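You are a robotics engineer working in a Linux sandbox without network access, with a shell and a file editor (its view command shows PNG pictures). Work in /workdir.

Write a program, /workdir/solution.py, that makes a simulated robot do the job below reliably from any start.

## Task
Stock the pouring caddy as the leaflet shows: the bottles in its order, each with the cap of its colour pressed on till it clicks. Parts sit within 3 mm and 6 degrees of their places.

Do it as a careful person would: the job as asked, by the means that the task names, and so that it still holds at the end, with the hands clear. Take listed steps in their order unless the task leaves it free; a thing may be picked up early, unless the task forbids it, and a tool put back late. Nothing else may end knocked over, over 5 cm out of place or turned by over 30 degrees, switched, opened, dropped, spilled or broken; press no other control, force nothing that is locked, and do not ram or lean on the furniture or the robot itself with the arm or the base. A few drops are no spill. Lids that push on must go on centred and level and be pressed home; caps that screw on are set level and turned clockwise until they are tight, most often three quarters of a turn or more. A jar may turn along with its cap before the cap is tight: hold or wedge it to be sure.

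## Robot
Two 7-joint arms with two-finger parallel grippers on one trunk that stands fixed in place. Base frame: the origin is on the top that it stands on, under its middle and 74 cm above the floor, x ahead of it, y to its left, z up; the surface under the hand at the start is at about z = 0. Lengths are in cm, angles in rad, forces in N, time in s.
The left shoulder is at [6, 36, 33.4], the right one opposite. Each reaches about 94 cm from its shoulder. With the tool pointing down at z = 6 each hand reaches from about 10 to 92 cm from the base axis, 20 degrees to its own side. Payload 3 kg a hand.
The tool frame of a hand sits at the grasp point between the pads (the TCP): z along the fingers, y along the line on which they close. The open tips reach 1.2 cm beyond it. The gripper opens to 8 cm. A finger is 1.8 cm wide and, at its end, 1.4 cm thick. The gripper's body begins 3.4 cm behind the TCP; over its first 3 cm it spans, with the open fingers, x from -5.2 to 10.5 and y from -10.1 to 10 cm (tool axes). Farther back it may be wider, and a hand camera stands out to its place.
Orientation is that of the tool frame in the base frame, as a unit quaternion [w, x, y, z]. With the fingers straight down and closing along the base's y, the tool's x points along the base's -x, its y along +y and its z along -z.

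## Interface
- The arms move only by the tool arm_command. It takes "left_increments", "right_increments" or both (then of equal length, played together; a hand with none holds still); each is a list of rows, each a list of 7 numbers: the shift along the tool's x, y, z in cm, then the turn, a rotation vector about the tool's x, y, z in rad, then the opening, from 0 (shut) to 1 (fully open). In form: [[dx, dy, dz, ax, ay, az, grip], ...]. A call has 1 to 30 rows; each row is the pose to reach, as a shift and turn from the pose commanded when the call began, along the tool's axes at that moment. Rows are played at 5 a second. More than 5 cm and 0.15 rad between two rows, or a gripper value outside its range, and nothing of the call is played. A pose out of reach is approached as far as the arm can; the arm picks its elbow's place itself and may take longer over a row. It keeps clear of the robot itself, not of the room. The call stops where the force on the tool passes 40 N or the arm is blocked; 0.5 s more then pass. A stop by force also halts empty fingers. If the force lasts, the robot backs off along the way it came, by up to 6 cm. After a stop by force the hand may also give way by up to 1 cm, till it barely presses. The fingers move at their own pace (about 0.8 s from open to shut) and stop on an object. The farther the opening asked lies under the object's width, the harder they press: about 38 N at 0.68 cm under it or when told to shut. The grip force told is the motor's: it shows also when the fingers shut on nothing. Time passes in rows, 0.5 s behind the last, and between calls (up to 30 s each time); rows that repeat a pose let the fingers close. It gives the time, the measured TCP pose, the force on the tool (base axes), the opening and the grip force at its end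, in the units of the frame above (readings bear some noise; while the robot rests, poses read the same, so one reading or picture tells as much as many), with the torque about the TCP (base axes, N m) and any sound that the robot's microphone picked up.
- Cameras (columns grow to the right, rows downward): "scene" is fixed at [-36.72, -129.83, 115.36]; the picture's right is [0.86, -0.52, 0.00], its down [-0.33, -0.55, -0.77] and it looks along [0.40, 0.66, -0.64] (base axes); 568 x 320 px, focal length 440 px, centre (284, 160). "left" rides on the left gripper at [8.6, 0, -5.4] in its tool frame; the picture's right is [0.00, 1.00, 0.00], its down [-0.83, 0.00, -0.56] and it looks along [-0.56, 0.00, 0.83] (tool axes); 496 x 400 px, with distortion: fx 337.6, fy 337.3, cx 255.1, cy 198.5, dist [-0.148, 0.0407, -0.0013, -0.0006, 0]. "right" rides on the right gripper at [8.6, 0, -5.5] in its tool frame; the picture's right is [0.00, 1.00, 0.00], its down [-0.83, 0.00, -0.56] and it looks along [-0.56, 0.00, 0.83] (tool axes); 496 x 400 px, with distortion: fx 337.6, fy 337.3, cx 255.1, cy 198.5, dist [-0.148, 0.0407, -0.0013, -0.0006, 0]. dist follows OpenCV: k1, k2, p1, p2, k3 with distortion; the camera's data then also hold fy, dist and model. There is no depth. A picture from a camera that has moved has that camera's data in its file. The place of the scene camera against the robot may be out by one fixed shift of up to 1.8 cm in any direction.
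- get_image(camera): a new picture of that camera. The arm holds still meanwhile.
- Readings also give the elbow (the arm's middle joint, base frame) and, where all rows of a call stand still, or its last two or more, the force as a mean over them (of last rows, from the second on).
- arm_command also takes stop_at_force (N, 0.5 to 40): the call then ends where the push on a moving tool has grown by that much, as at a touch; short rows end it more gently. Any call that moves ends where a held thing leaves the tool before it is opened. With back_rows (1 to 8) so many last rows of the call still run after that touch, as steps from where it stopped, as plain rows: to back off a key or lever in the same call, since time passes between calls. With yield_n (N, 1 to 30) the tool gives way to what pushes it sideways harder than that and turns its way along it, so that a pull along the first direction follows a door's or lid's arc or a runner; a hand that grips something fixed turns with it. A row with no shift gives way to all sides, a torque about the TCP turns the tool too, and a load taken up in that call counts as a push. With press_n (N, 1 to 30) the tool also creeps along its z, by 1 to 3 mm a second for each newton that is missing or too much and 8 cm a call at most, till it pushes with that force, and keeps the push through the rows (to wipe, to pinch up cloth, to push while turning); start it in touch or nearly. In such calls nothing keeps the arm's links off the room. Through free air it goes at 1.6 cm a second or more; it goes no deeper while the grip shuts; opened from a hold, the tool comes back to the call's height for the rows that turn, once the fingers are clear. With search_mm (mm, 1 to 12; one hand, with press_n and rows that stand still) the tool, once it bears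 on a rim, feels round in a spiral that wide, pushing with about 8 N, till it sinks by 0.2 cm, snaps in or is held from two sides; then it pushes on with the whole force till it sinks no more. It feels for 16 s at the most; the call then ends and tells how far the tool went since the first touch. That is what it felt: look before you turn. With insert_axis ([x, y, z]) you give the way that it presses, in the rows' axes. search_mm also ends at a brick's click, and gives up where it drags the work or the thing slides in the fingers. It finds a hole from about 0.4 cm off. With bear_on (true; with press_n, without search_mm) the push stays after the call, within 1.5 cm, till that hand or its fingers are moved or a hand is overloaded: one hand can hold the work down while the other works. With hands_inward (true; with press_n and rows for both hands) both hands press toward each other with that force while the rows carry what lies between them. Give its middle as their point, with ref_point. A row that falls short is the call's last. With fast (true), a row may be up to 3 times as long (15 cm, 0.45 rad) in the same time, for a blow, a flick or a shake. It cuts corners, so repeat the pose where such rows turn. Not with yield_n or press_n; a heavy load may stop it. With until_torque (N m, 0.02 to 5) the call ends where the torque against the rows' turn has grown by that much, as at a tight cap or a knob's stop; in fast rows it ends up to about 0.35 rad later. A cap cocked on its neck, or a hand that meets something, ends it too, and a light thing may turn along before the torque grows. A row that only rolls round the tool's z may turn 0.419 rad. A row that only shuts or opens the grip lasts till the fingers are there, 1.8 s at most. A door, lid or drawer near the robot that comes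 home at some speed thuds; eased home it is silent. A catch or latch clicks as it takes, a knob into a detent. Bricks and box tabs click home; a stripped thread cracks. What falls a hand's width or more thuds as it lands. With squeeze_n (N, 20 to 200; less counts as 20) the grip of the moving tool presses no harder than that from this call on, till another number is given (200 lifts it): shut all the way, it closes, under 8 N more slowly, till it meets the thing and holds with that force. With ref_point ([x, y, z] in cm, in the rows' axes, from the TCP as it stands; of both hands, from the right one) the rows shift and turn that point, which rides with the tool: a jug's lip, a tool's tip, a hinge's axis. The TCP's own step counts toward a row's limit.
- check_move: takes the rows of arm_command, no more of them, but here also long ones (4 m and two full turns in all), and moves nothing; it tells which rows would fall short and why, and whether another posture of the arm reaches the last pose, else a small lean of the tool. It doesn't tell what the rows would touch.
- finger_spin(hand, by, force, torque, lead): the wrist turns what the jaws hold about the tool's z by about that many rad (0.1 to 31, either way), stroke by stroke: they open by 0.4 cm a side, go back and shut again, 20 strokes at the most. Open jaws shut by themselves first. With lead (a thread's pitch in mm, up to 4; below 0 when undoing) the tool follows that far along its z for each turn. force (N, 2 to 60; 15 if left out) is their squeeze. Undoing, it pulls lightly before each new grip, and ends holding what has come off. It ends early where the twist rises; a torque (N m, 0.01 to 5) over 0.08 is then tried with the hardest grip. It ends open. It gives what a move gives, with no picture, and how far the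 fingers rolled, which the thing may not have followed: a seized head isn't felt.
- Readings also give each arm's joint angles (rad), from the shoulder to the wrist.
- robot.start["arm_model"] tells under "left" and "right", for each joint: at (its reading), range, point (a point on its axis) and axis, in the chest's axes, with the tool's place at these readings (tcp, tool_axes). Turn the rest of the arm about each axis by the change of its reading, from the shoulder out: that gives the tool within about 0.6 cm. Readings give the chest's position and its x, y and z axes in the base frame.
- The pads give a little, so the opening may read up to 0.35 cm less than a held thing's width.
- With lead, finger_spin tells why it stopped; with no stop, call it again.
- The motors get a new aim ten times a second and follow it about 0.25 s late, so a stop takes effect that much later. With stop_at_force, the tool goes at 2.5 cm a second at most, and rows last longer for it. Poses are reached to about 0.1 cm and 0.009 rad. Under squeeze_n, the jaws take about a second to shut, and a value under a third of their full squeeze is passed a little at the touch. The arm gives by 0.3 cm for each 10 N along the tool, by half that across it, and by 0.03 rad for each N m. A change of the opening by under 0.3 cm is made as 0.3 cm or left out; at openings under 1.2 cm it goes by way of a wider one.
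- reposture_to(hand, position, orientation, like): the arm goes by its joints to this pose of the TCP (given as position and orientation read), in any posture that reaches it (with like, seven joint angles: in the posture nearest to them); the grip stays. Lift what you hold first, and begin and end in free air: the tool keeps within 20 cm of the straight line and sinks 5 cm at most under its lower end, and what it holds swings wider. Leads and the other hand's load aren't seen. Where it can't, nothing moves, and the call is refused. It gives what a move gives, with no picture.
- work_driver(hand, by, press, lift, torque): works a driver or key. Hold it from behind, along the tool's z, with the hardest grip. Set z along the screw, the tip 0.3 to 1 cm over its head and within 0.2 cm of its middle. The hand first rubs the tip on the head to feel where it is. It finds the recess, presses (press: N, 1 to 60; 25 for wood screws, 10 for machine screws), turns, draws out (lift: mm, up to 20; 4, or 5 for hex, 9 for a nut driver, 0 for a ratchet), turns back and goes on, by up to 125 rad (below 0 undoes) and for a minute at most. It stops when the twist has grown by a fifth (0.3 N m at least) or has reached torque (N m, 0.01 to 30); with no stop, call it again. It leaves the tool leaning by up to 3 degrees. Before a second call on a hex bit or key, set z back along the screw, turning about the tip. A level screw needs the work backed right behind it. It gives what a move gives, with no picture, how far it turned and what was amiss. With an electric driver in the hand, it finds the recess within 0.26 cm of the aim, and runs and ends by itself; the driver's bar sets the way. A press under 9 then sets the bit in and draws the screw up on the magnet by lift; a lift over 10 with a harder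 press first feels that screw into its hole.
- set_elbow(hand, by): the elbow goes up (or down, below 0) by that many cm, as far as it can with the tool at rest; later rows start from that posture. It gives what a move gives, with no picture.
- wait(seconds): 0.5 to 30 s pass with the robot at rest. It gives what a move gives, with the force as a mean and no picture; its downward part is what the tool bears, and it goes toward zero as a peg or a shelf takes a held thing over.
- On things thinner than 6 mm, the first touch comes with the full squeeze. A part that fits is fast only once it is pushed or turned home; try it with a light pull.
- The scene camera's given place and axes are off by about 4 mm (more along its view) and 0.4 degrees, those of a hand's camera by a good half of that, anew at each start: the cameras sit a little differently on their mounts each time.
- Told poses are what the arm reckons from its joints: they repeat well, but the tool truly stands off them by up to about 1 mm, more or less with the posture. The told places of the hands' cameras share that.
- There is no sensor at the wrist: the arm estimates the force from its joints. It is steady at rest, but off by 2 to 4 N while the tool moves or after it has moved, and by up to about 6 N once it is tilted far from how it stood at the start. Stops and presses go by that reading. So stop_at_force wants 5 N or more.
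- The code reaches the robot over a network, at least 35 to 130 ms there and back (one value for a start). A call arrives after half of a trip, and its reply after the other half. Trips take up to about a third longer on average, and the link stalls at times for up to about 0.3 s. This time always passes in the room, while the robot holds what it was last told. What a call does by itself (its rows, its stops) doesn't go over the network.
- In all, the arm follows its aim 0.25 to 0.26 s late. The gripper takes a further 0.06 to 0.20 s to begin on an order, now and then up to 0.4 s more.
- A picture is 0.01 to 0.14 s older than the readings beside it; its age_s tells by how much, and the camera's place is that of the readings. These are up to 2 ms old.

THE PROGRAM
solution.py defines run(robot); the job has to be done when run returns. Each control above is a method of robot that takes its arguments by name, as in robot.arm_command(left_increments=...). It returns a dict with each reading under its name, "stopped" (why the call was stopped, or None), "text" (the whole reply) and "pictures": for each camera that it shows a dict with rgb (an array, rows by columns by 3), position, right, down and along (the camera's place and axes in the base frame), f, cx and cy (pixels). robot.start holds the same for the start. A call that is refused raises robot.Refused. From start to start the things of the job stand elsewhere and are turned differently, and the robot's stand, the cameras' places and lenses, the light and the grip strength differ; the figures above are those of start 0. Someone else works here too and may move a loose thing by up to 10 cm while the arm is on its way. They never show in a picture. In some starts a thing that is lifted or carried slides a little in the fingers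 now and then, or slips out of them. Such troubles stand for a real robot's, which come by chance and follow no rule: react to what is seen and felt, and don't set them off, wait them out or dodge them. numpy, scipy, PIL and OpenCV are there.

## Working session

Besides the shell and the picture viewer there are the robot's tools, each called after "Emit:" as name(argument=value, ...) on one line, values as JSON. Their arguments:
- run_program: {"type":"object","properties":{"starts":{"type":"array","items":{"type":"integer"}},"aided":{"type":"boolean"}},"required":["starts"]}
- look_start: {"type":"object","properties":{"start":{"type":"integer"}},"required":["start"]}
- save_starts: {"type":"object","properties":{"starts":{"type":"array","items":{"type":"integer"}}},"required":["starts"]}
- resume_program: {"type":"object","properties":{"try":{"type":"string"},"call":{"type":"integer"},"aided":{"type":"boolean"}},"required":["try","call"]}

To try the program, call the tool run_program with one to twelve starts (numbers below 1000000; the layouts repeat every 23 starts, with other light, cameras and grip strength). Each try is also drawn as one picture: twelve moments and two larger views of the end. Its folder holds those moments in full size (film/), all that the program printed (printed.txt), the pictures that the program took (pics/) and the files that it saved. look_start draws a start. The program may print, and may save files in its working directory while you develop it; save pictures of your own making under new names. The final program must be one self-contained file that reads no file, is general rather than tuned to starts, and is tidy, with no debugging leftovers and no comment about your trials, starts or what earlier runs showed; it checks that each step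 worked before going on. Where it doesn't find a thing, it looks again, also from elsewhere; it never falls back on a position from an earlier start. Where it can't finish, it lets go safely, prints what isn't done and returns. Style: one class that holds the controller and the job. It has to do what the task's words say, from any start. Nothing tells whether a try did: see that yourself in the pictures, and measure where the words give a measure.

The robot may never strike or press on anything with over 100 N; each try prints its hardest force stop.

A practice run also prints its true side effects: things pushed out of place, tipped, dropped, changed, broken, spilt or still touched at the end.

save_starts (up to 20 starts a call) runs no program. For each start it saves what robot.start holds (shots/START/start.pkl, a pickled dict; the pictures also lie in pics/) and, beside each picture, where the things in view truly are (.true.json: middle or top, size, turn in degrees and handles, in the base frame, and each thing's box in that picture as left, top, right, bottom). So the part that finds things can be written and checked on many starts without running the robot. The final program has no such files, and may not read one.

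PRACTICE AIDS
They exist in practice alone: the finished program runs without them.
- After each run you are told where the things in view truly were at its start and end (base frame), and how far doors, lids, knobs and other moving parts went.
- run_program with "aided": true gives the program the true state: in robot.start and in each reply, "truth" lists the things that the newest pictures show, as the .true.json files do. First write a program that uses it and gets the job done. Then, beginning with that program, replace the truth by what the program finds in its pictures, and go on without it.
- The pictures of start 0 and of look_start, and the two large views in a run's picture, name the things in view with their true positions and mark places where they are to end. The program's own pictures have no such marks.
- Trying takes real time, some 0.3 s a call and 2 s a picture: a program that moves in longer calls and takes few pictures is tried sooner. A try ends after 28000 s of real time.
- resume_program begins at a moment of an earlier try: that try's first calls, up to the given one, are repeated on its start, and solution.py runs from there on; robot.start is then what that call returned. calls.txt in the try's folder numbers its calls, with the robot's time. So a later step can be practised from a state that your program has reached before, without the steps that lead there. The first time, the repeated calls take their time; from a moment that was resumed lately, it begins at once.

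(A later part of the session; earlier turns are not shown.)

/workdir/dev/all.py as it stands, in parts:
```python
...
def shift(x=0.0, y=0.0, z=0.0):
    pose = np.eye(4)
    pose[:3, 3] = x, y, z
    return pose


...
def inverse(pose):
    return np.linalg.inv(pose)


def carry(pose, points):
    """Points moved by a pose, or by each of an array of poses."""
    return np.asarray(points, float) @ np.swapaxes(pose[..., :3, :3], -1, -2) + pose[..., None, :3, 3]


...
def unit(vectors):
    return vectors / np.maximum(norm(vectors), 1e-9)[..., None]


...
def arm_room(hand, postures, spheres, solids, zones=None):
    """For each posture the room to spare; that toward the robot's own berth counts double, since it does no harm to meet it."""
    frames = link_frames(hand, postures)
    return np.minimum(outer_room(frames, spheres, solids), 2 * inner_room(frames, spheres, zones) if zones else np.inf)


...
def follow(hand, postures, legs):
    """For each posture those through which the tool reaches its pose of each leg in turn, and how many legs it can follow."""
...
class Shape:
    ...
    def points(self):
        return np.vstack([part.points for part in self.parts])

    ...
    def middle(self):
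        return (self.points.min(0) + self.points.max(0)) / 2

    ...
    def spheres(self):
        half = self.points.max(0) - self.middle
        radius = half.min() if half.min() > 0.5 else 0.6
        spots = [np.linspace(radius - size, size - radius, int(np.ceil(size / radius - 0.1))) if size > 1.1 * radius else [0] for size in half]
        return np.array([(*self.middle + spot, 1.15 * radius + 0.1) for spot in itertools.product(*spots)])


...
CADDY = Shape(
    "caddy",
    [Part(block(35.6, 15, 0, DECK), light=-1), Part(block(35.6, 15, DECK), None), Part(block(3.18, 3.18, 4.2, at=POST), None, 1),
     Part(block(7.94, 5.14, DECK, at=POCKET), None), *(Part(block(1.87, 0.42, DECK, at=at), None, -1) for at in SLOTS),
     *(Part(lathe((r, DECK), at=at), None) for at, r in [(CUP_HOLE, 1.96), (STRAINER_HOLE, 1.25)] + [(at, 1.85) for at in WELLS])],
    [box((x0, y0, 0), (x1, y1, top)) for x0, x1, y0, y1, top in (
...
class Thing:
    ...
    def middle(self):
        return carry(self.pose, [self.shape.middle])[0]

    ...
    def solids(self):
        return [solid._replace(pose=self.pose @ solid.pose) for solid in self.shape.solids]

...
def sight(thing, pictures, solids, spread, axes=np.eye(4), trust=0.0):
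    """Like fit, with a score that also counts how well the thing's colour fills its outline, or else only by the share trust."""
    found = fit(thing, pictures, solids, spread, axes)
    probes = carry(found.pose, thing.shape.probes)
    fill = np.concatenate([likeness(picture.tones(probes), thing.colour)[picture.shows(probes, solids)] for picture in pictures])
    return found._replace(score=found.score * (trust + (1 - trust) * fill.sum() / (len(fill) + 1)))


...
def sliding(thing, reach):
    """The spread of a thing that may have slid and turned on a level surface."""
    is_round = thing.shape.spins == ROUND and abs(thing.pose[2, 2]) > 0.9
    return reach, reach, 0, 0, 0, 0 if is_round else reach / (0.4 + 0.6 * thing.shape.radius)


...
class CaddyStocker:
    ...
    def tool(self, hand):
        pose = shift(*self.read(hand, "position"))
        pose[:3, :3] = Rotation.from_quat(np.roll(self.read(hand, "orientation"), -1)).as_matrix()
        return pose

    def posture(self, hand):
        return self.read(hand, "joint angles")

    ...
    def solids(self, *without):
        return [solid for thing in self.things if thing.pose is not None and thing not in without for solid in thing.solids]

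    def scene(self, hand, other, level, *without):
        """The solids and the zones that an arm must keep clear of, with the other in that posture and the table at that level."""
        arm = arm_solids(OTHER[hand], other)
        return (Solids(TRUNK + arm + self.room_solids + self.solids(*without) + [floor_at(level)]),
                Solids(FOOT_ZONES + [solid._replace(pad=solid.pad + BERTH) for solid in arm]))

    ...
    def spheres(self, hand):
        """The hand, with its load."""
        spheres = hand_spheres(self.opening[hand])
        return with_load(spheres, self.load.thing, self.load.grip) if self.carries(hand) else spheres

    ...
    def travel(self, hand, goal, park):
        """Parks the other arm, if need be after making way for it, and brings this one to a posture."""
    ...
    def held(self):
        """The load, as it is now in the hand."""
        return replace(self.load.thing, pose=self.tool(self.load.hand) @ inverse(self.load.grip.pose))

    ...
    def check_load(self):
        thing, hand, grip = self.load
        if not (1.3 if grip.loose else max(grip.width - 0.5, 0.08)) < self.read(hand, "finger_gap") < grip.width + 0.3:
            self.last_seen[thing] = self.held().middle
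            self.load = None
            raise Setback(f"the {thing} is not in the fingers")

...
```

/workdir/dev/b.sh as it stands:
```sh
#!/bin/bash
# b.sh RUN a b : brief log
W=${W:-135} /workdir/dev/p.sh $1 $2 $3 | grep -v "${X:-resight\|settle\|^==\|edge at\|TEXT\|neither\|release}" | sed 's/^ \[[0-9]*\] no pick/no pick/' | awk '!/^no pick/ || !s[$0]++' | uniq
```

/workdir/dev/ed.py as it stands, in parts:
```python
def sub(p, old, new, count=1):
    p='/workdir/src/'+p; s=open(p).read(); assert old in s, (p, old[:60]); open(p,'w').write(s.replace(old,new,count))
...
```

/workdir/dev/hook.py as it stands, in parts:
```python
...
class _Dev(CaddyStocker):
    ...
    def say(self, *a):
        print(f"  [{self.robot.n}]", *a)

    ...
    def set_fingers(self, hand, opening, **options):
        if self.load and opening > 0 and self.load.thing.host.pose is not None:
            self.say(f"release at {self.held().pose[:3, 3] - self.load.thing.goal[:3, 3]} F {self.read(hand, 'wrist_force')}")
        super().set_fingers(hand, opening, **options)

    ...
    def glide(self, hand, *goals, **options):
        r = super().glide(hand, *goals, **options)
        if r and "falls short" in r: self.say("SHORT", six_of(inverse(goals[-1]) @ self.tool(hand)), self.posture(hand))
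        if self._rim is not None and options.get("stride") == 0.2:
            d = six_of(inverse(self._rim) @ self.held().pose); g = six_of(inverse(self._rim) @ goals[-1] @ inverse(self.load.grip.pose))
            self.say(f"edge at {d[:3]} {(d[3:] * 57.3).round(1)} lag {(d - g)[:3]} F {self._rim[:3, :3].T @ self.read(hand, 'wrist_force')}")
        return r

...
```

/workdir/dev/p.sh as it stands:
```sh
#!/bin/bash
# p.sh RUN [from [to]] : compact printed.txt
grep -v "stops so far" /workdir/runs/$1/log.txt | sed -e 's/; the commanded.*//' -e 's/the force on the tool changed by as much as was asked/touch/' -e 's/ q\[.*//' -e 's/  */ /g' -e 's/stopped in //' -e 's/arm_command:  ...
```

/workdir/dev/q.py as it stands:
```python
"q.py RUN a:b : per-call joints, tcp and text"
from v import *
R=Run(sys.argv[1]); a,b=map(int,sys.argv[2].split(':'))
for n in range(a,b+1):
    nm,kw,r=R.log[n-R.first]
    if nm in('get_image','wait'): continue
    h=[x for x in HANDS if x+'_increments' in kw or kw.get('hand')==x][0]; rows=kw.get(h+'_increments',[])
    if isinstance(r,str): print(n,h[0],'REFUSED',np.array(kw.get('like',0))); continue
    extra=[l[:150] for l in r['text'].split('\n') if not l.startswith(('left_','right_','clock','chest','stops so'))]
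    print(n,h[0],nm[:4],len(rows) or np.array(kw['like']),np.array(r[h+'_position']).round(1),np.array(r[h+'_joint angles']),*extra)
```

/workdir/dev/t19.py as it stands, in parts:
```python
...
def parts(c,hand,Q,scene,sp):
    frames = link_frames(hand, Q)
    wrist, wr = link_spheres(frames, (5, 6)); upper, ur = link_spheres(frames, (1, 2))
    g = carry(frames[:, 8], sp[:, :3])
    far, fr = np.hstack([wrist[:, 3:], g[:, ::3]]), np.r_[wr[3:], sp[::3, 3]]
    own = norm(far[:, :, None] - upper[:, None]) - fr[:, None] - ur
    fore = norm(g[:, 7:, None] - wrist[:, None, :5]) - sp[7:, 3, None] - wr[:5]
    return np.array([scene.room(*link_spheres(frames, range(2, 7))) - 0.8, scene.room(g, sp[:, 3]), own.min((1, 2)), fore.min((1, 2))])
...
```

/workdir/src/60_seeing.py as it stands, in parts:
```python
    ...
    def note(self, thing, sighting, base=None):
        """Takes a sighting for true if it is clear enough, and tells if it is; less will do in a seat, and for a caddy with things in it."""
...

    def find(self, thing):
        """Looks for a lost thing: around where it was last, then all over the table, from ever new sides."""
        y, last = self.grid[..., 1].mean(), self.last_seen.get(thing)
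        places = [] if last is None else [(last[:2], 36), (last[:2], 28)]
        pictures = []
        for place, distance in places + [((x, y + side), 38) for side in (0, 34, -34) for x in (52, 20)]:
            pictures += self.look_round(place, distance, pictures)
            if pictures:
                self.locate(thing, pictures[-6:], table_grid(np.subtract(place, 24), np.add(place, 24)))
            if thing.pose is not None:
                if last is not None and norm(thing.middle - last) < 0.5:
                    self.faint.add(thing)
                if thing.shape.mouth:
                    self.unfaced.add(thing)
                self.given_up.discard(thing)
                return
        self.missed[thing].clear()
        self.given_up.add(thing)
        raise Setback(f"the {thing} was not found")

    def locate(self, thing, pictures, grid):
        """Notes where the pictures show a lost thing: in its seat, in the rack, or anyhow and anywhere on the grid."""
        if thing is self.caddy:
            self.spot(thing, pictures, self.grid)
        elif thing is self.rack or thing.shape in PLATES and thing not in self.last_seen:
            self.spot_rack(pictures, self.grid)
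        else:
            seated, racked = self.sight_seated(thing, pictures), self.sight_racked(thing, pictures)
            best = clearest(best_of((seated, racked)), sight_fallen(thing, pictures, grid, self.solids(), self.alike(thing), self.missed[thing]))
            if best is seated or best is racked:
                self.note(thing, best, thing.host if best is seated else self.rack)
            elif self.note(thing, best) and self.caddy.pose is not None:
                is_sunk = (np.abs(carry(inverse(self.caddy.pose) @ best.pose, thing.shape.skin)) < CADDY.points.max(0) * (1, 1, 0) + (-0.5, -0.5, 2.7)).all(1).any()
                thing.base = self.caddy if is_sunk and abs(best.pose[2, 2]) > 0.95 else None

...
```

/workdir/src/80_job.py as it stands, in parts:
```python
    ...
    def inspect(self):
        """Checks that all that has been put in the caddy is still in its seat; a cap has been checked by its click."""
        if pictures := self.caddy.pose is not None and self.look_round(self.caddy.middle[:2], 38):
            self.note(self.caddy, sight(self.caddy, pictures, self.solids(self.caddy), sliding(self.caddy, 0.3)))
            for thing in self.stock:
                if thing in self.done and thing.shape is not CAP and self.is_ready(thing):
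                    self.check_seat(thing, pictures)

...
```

```bash
cd /workdir/dev; W=210 X="settle\|TEXT\|^==" ./b.sh 025_start54 310 9999 | head -40; grep "aim.*caddy" ../runs/024_start54/log.txt | sed 's/.*dhost//' | cut -c1-140 | head -12
```

```text
 [310] put seat [24.84 4.21 1.1 ] cost 7.2
 [316] resight brown caddy 0.31 d [0.16 0.21 0. 0. 0. 0.07]
 [316] aim [0.23 0.49 0.53] gap 3.26 dgrip [0.17 0. 0.32] [0.02 -2.7 -0.01] dhost [0.13 -0.23 0. ] purple bottle err [-0.12 0.03 -0.06] tilt 1 brown caddy err [0.04 -0.4 0. ] tilt 0
 [319] resight brown caddy 0.32 d [-0.14 -0.08 0. 0. 0. 0.36]
 [319] aim [0.53 0.53 0.53] gap 3.26 dgrip [0. -0. 0.] [-0.02 -0.03 0.02] dhost [-0.02 0.16 0. ] purple bottle err [-0.04 -0.03 -0.04] tilt 3 brown caddy err [0.03 -0.25 0. ] tilt 0
 [325] STOP row 3 (right hand): touch
 [326] STOP row 2 (right hand): it sank and bears again, or is held from two sides
 [327] release at [-0.18 0.18 -0.08] F [-0.3 0.5 -0.7]
 [332] resight brown caddy 0.30 d [0.15 0.14 -0. 0. 0. -0.37]
 [332] seated purple bottle False [0.02 0.01 0.01] [0.01 -0.05 0.06 0.55 -0.52 0. ] 
 [343] locate purple bottle [0.44 0.31] [24.82 4.29 6.01] lean 1 level False base brown caddy purple bottle err [-0.08 -0.01 0.01] tilt 0 cpu 10
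 [343] pick purple bottle [24.82 4.29 6.01] right lean 1 w2.26 cost 1.4
 [346] resight purple bottle 0.41 d [-0.08 -0.02 -0.01 -0.24 0.56 -0. ]
 [349] resight purple bottle 0.46 d [-0.04 -0.01 0.07 -0.01 0.17 0. ]
 [352] put seat [25.03 3.96 1.1 ] cost 1.5
 [355] resight brown caddy 0.63 d [-0.37 -0.25 0. 0. 0. 0.13]
 [355] aim [0.43 0.43 0.43] gap 2.22 dgrip [-0. 0. -0.] [-0.2 0.3 0. ] dhost [-0.09 0.44 0. ] purple bottle err [-0.08 -0. 0.04] tilt 1 brown caddy err [0.01 0. 0. ] tilt 0
 [358] aim [0.45 0.45 0.45] gap 2.22 dgrip [0. 0. -0.] [0.18 -0.03 -0. ] dhost [-0.03 -0.01 0. ] purple bottle err [-0.07 -0.02 0.04] tilt 0 brown caddy err [-0.03 -0.01 0. ] tilt 0
 [360] release at [0.07 0.08 0.09] F [-0.8 -1. 3.7]
 [365] seated purple bottle True [0.27 0.27 0.09] [0.01 -0.03 0.01 -0.22 0.04 0. ] purple bottle err [-0.04 0. 0. ] tilt 0
 [374] seated green bottle True [0.17 0.13 0.12] [-0.02 0.01 0. 0.44 0.06 -0. ] 
 [374] seated red bottle True [0.27 0.23 0.23] [-0. 0.03 0.01 0.43 -0.23 -0. ] 
 [374] seated yellow bottle True [0.3 0.23 0.11] [0.07 -0.03 0.01 -0.22 -0.27 -0. ] 
 [374] seated purple bottle True [0.41 0.4 0.2 ] [-0.09 -0.01 0.03 -0.15 0.05 -0. ] 
 [0.12 0.07 0.  ] green bottle err [0.01 0.11 0.07] tilt 0 brown caddy err [-0.11 -0.14  0.  ] tilt 0
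 [0.08 0.01 0.  ] green bottle err [0.05 0.07 0.01] tilt 0 brown caddy err [-0.03 -0.13  0.  ] tilt 0
 [ 0.06 -0.07  0.  ] red bottle err [-0.05 -0.14 -0.07] tilt 1 brown caddy err [-0.05 -0.22  0.  ] tilt 0
 [0.05 0.07 0.  ] red bottle err [-0.05 -0.03  0.03] tilt 0 brown caddy err [-0.   -0.15  0.  ] tilt 0
 [-0.03  0.16  0.  ] yellow bottle err [-0.05  0.1  -0.01] tilt 0 brown caddy err [-0.06 -0.1   0.  ] tilt 0
 [-0.01 -0.    0.  ] yellow bottle err [-0.02  0.09 -0.02] tilt 0 brown caddy err [-0.07 -0.1   0.  ] tilt 0
 [-0.09  0.11  0.  ] orange bottle err [-0.1 -0.1 -0. ] tilt 0 brown caddy err [-0.17 -0.06  0.  ] tilt 0
 [ 0.08  0.09 -0.  ] orange bottle err [-0.03 -0.01 -0.01] tilt 0 brown caddy err [-0.09  0.03  0.  ] tilt 0
 [0.08 0.12 0.  ] blue bottle err [ 0.22 -0.1   0.25] tilt 2 brown caddy err [-0.11  0.01  0.  ] tilt 0
 [ 0.04 -0.05  0.  ] blue bottle err [ 0.16 -0.13  0.26] tilt 7 brown caddy err [-0.08 -0.04  0.  ] tilt 0
 [-0.02  0.04  0.  ] blue bottle err [ 0.28 -0.09  0.35] tilt 9 brown caddy err [-0.1 -0.   0. ] tilt 0
 [ 0.06 -0.02  0.  ] blue bottle err [ 0.27 -0.06  0.35] tilt 9 brown caddy err [-0.04 -0.03  0.  ] tilt 0
```

```bash
cd /workdir/dev; python3 v.py 025_start54 315,318,332 3 0.9 draw
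```

```text
(no output)
```

View /workdir/pics/m.png

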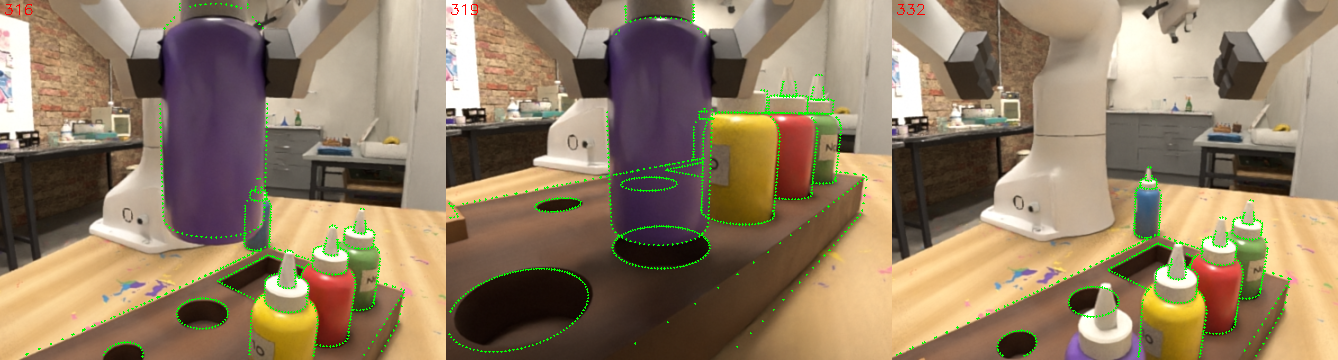

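Emit:
resume_program(try="022_start45", call=390, aided=true)

```text
start 45: the program ran to its end; ended at 789 s after 104 calls; force stops 1, the hardest at 40 N; side effects: none; picture: runs/026_start45/film.png
truly, at the start (base frame, cm): pouring caddy middle [31.0, 47.0, 2.1], turned -90.0 degrees; red paint bottle middle [20.4, 48.0, 4.9], turned 1.0 degrees; orange paint bottle middle [41.5, 70.9, 4.9], turned 34.0 degrees; yellow paint bottle middle [10.0, 81.4, 4.9], turned 109.0 degrees; green paint bottle middle [27.5, 76.7, 4.9], turned -146.0 degrees; blue paint bottle middle [11.1, 68.8, 4.9], turned -119.0 degrees; purple paint bottle middle [40.6, 81.1, 4.9], turned 49.0 degrees; split cup middle [30.9, 13.2, 2.5], turned 29.0 degrees; cup divider middle [44.6, 55.7, 3.8], turned -77.0 degrees; paint stirrer middle [46.9, 46.2, 6.3], turned 13.0 degrees; cup divider middle [45.8, 50.8, 3.8], turned -77.0 degrees; paint stirrer middle [48.1, 41.3, 6.3], turned 13.0 degrees; flower strainer middle [44.2, 7.4, 2.7], turned -12.0 degrees; small black canvas middle [47.1, 30.5, 0.9], turned 33.0 degrees; orange spout cap middle [38.1, 19.9, 0.9], turned -179.0 degrees; green spout cap middle [29.2, 22.5, 0.9], turned 133.0 degrees
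truly, at the end (base frame, cm): pouring caddy middle [31.0, 47.0, 2.1], turned -90.0 degrees; red paint bottle middle [35.2, 55.1, 6.0], turned -45.0 degrees; orange paint bottle middle [35.1, 39.0, 6.0], turned -56.0 degrees; yellow paint bottle middle [35.2, 49.8, 6.0], turned -25.0 degrees; green paint bottle middle [35.1, 60.5, 6.0], turned -161.0 degrees; blue paint bottle middle [35.2, 33.5, 6.0], turned 134.0 degrees; purple paint bottle middle [35.2, 44.3, 6.0], turned -11.0 degrees; split cup middle [30.9, 13.2, 2.5], turned 29.0 degrees; cup divider middle [44.6, 55.7, 3.8], turned -77.0 degrees; paint stirrer middle [46.9, 46.2, 6.3], turned 13.0 degrees; cup divider middle [45.8, 50.8, 3.8], turned -77.0 degrees; paint stirrer middle [48.1, 41.3, 6.3], turned 13.0 degrees; measuring cup middle [18.2, 26.1, 2.4], turned -141.0 degrees; small black canvas middle [47.1, 30.5, 0.9], turned 33.0 degrees; red spout cap middle [35.2, 55.1, 10.3], turned -38.0 degrees; orange spout cap middle [38.1, 19.9, 0.9], turned -179.0 degrees
not done: ['purple cap', 'orange cap', 'blue cap', 'white split cup', 'teal divider', 'teal divider', 'black canvas', 'pink strainer', 'sky measuring cup', 'birch stirrer', 'birch stirrer']
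END calls 494 t=788 real=619 cpu=31
```

```bash
cd /workdir/dev; r=$(ls ../runs | tail -1); echo $r; W=190 ./b.sh $r 0 9999 | grep -v "seated.*bottle" | head -50; python3 build.py dev only=13 resume=021_start20:96
```

```text
026_start45
 [399] locate yellow cap [0. 0.6] [50.27 61.72 0.85] lean 90 level True base None cpu 7
 [402] face yellow cap [0.23 0. ] lean 90 -> 90 
 [402] pick yellow cap [50.15 61.62 0.85] left lean 1 w2.8 cost 9.3
yellow cap: the yellow cap is no longer where it was
 [419] locate yellow cap [0. 0.55] [50.11 61.74 0.85] lean 90 level True base None cpu 7
 [425] face yellow cap [0. -0.04 0. -0.17] lean 90 -> 90 
 [425] pick yellow cap [50.19 61.71 0.85] left lean 5 w2.8 cost 8.5
 [434] put stopover [30.85 92.03 0.85] cost 11.2
 [438] aim [0.58 0.61 0.6 ] gap 2.64 dgrip [0. -0. -0.] [-0. -0. -0.] dhost None yellow cap err [0.2 -0.03 0.07] tilt 88 
 [441] aim [0.49 0.51 0.5 ] gap 2.64 dgrip [0. -0. -0.] [-0. -0. -0.] dhost None yellow cap err [0.21 -0.02 0.06] tilt 88 
 [455] locate yellow cap [0. 0.55] [29.82 92.91 0.85] lean 90 level True base None yellow cap err [0.02 0.01 0.05] tilt 88 cpu 6
 [458] face yellow cap [0.82 0. ] lean 90 -> 90 yellow cap err [0.06 -0. 0.05] tilt 88
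 [458] pick yellow cap [29.86 92.9 0.85] left lean 45 w1.7 cost 4.0
 [468] put seat [35.27 49.36 9.1 ] cost 7.0
 [473] aim [0.27 0.27 0.28] gap 1.54 dgrip [-0.02 0. -0.03] [-0.1 0.02 0.1 ] dhost [0.05 0.27 0.04] yellow bottle err [0.12 -0.17 0.04] tilt 0
 [476] aim [0.24 0.25 0.25] gap 1.54 dgrip [-0. -0. -0.01] [-0.08 0.3 0.08] dhost [0.04 -0.04 -0.01] yellow bottle err [0.16 -0.21 0.04] tilt 0
 [478] STOP row 6 (left hand): touch
 [479] STOP row 7 (left hand): touch
 [479] HEARD snap
resume_program call = 96
2256 lines
```

```bash
cd /workdir/dev; cat e8.py; echo; cat e4.py; grep -n "40 N" ../runs/022_start45/log.txt ../runs/024_*/log.txt | cut -c1-150
```

```text
_rise, _pick, _edge, _cg = _Dev.rise, _Dev.pick, _Dev.edge_in, _Dev.check_grip
_mode, _rng = {}, None
def _m(self, thing):
    global _rng
    _rng = _rng or np.random.default_rng(int(abs(self.caddy.middle[1]) * 1000))
    return _mode.setdefault(thing, int(_rng.integers(3)) if thing.shape in PLATES else -1)
def _slip(self, hand, way):
    g = self.load.grip.width; self.opening[hand] = g + 0.7
    self.play(hand, [np.r_[self.tool(hand)[:3, :3].T @ way * k, 0, 0, 0] for k in (1, 2, 3, 3)]); self.set_fingers(hand, 0); self.say("SLIP at", self.held().middle)
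def _rise2(self, hand):
    if self.load and hand in self.way_out and _m(self, self.load.thing) == 2:
        _mode[self.load.thing] = -1
        (lift, level, start, _), tool = self.way_out[hand], self.tool(hand)
        a, b = shift(*max(level - tool[2, 3], 0) * lift / lift[2]) @ tool, shift(*start - tool[:3, 3]) @ tool
        way = (b - a)[:3, 3]; self.glide(hand, a, shift(*way * _rng.uniform(0.3, 0.65)) @ a, stride=1.2)
        _slip(self, hand, unit(way) * 0.8)
    _rise(self, hand)
def _pick2(self, thing, way):
    _pick(self, thing, way)
    if _m(self, thing) == 0 and self.load.grip.width < 1:
        _mode[thing] = -1; a = _rng.choice([-1, 1]) * _rng.uniform(0.08, 0.16); g = self.load.grip
        self.load = self.load._replace(grip=g._replace(pose=g.pose @ turn("y", a))); self.say(f"FAKE SWING {a * 57.3:.1f}")
def _edge2(self, rim):
    if _m(self, self.load.thing) in (0, 1):
        _mode[self.load.thing] = -1; d = _rng.choice([-1, 1]) * _rng.uniform(0.15, 0.3); rim = rim @ shift(y=d); self.say(f"FAKE ASIDE {d:.2f}")
    return _edge(self, rim)
def _cg2(self):
    g = self.load.grip.pose; _cg(self); d = six_of(inverse(self.load.grip.pose) @ g)
    self.say(f"check_grip dgrip {d[:3]} {d[3:] * 57.3}", self.err(self.held()))
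_Dev.rise, _Dev.pick, _Dev.edge_in, _Dev.check_grip = _rise2, _pick2, _edge2, _cg2


_rise, _pick = _Dev.rise, _Dev.pick
_dropped, _rng = set(), None
def _slip(self, hand, way):
    g = self.load.grip.width; self.opening[hand] = g + 0.7
    self.play(hand, [np.r_[self.tool(hand)[:3, :3].T @ way * k, 0, 0, 0] for k in (1, 2, 3, 3)]); self.set_fingers(hand, 0); self.say("SLIP at", self.held().middle)
def _rise2(self, hand):
    global _rng
    _rng = _rng or np.random.default_rng(int(abs(self.caddy.middle[1]) * 1000))
    if self.load and self.load.thing not in _dropped and hand in self.way_out:
        _dropped.add(self.load.thing)
        if _rng.uniform() < _SHARE[self.load.thing.shape.name]:
            (lift, level, start), tool = self.way_out[hand], self.tool(hand)
            a, b = shift(*max(level - tool[2, 3], 0) * lift / lift[2]) @ tool, shift(*start - tool[:3, 3]) @ tool
            way = (b - a)[:3, 3]; self.glide(hand, a, shift(*way * _rng.uniform(0.3, 0.65)) @ a, stride=1.2)
            _slip(self, hand, unit(way) * 0.8)
    _rise(self, hand)
_Dev.rise = _rise2
_SHARE = {"bottle": 0.5, "cap": 0.35, "split cup": 1, "divider": 0.6, "stirrer": 0.6, "canvas": 1, "strainer": 1, "measuring cup": 1}
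../runs/022_start45/log.txt:11:  [63] STOP arm_command: stopped in row 7 (left hand): the force on the tool passed its limit at 40 N (the readings are
../runs/024_start38/log.txt:202:  [474] STOP arm_command: stopped in row 5 (left hand): the force on the tool passed its limit at 40 N (the readings a
../runs/024_start49/log.txt:72:  [176] STOP arm_command: stopped in row 3 (left hand): the force on the tool passed its limit at 40 N (the readings ar
../runs/024_start49/log.txt:1057:  [1894] STOP arm_command: stopped in row 3 (left hand): the force on the tool passed its limit at 40 N (the readings
../runs/024_start54/log.txt:83:  [247] STOP arm_command: stopped in row 4 (left hand): the force on the tool passed its limit at 40 N (the readings ar
```

```bash
cd /workdir/dev; export OMP_NUM_THREADS=1; python3 q.py 024_start54 245:248 | cut -c1-260; python3 q.py 024_start38 472:476 | cut -c1-260;  python3 q.py 022_start45 61:64 | cut -c1-260; W=150 X=TEXT ./b.sh 024_start38 455 492
```

```text
246 l arm_ 1 [33.9 -9.9  2.8] [ 0.8   0.55  0.19  2.22 -0.27  0.4  -0.35] left joints allow a turn about the tool's z of: [3.84, -3.316]
247 l arm_ 4 [ 34.  -10.    1.4] [ 0.81  0.59  0.18  2.2  -0.29  0.38 -0.34] left joints allow a turn about the tool's z of: [3.84, -3.316] stopped in row 4 (left hand): the force on the tool passed its limit at 40 N (the readings are from after the stop); the
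248 l arm_ 1 [ 34.  -10.    1.4] [ 0.81  0.59  0.18  2.2  -0.29  0.38 -0.34] left joints allow a turn about the tool's z of: [3.84, -3.316]
473 l arm_ 1 [38.1 20.2  3. ] [ 0.72  0.28 -0.15  2.74  0.71  0.2   0.69] left joints allow a turn about the tool's z of: [5.76, -1.571]
474 l arm_ 5 [38.1 20.2  1.5] [ 0.67  0.34 -0.08  2.71  0.79  0.16  0.63] left joints allow a turn about the tool's z of: [5.76, -1.745] stopped in row 5 (left hand): the force on the tool passed its limit at 40 N (the readings are from after the stop); the co
475 l arm_ 1 [38.1 20.2  1.5] [ 0.67  0.34 -0.08  2.71  0.79  0.16  0.63] left joints allow a turn about the tool's z of: [5.76, -1.745]
476 l arm_ 13 [38.1 20.2 15.3] [ 0.77 -0.2  -0.36  2.83  0.02  0.55  1.23] left joints allow a turn about the tool's z of: [5.585, -0.873]
62 l arm_ 1 [35.1 60.6 11.8] [-0.16 -0.02 -0.55  2.78 -0.04  0.39 -0.67] left joints allow a turn about the tool's z of: [2.967, -2.618]
63 l arm_ 7 [35.1 60.5  9.3] [-0.16  0.08 -0.51  2.77  0.11  0.31 -0.77] left joints allow a turn about the tool's z of: [2.967, -3.491] stopped in row 7 (left hand): the force on the tool passed its limit at 40 N (the readings are from after the stop); the co
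64 l arm_ 1 [35.1 60.5  9.3] [-0.16  0.08 -0.51  2.77  0.11  0.31 -0.77] left joints allow a turn about the tool's z of: [2.967, -3.491]
 [459] resight blue cap 0.62 d [0. -0.04 0.21 0.78 -0. -0. ]
 [462] resight blue cap 0.67 d [0. 0.14 -0.03 -0.35 0. 0. ]
 [463] settle x0 miss [0.01 0.02 -0.08] rot [-0.26 0.02 -0.1 ] 
 [465] put stopover [37.15 21.06 0.85] cost 10.6
 [469] aim [0.79 0.84 0.83] gap 2.39 dgrip [0. 0. 0.] [-0. 0. -0.] dhost None 
 [472] aim [0.78 0.83 0.81] gap 2.39 dgrip [0. 0. 0.] [-0. 0. -0.] dhost None 
 [473] settle x0 miss [-0.05 0.01 -0. ] rot [-0.33 0.09 -0.06] 
 [474] STOP row 5 (left hand): the force on the tool passed its limit at 40 N (the readings are from after the stop)
 [474] release at [1.85 44.1 -8.27] F [0.7 1.4 -0.3]
== [477] t=750 real=953 blue cap
 [491] locate blue cap [0. 0.57] [37.95 20.2 0.85] lean 90 level True base None cpu 7
```

```bash
cd /workdir/dev; export OMP_NUM_THREADS=1; cat > /tmp/e.py <<'EOF'
from ed import *
sub('60_seeing.py', '''                is_sunk = (np.abs(carry(inverse(self.caddy.pose) @ best.pose, thing.shape.skin)) < CADDY.points.max(0) * (1, 1, 0) + (-0.5, -0.5, 2.7)).all(1).any()
''', '''                is_sunk = (np.abs(carry(inverse(self.caddy.pose) @ best.pose, thing.shape.skin)) < CADDY.parts[0].points.max(0) - 0.5).all(1).any()
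''')
sub('60_seeing.py', '''        else:
            seated, racked =''', '''        else:
            self.refit_caddy(pictures)
            seated, racked =''')
sub('60_seeing.py', '''    def find(self, thing):
''', '''    def refit_caddy(self, pictures):
        if self.caddy.pose is not None:
            self.note(self.caddy, sight(self.caddy, pictures, self.solids(self.caddy), sliding(self.caddy, 0.3)))

    def find(self, thing):
''')
sub('80_job.py', '''            self.note(self.caddy, sight(self.caddy, pictures, self.solids(self.caddy), sliding(self.caddy, 0.3)))
''', '''            self.refit_caddy(pictures)
''')
EOF
PYTHONPATH=. python3 /tmp/e.py; cat > e9.py <<'EOF'

_place = _Dev.place
_dropped, _rng = set(), None
_SHARE = {"bottle": 0.2, "cap": 0.2, "split cup": 0.5, "divider": 0.25, "stirrer": 0.25, "canvas": 0.5, "strainer": 0.5, "measuring cup": 0.5}
def _place2(self, put, host):
    global _rng
    _rng = _rng or np.random.default_rng(int(abs(self.caddy.middle[1]) * 1000))
    thing, hand, grip = self.load
    if host and thing not in _dropped:
        _dropped.add(thing)
        if _rng.uniform() < _SHARE[thing.shape.name]:
            self.travel(hand, put.posture, put.park)
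            way = unit((self.last_seen[thing] - self.held().middle) * (1, 1, 0)) * _rng.uniform(2, 13) + _rng.normal(size=3) * (2, 2, 0)
            goal = shift(*way) @ self.tool(hand)
            path, n = follow(hand, self.posture(hand)[None], np.linspace(self.tool(hand), goal, 8)[1:, None])
            if n == 7 and arm_room(hand, path[0], self.spheres(hand), *self.scene(hand, put.park, 0)).min() > 0.5:
                self.glide(hand, goal)
                self.say("SLIP at", self.held().middle, "caddy", carry(inverse(self.caddy.pose), [self.held().middle])[0])
                self.set_fingers(hand, grip.width + 1.0); self.set_fingers(hand, 0)
                self.check_load()
    _place(self, put, host)
_Dev.place = _place2
EOF
python3 build.py dev exp=e9.py
```

```text
2282 lines
```

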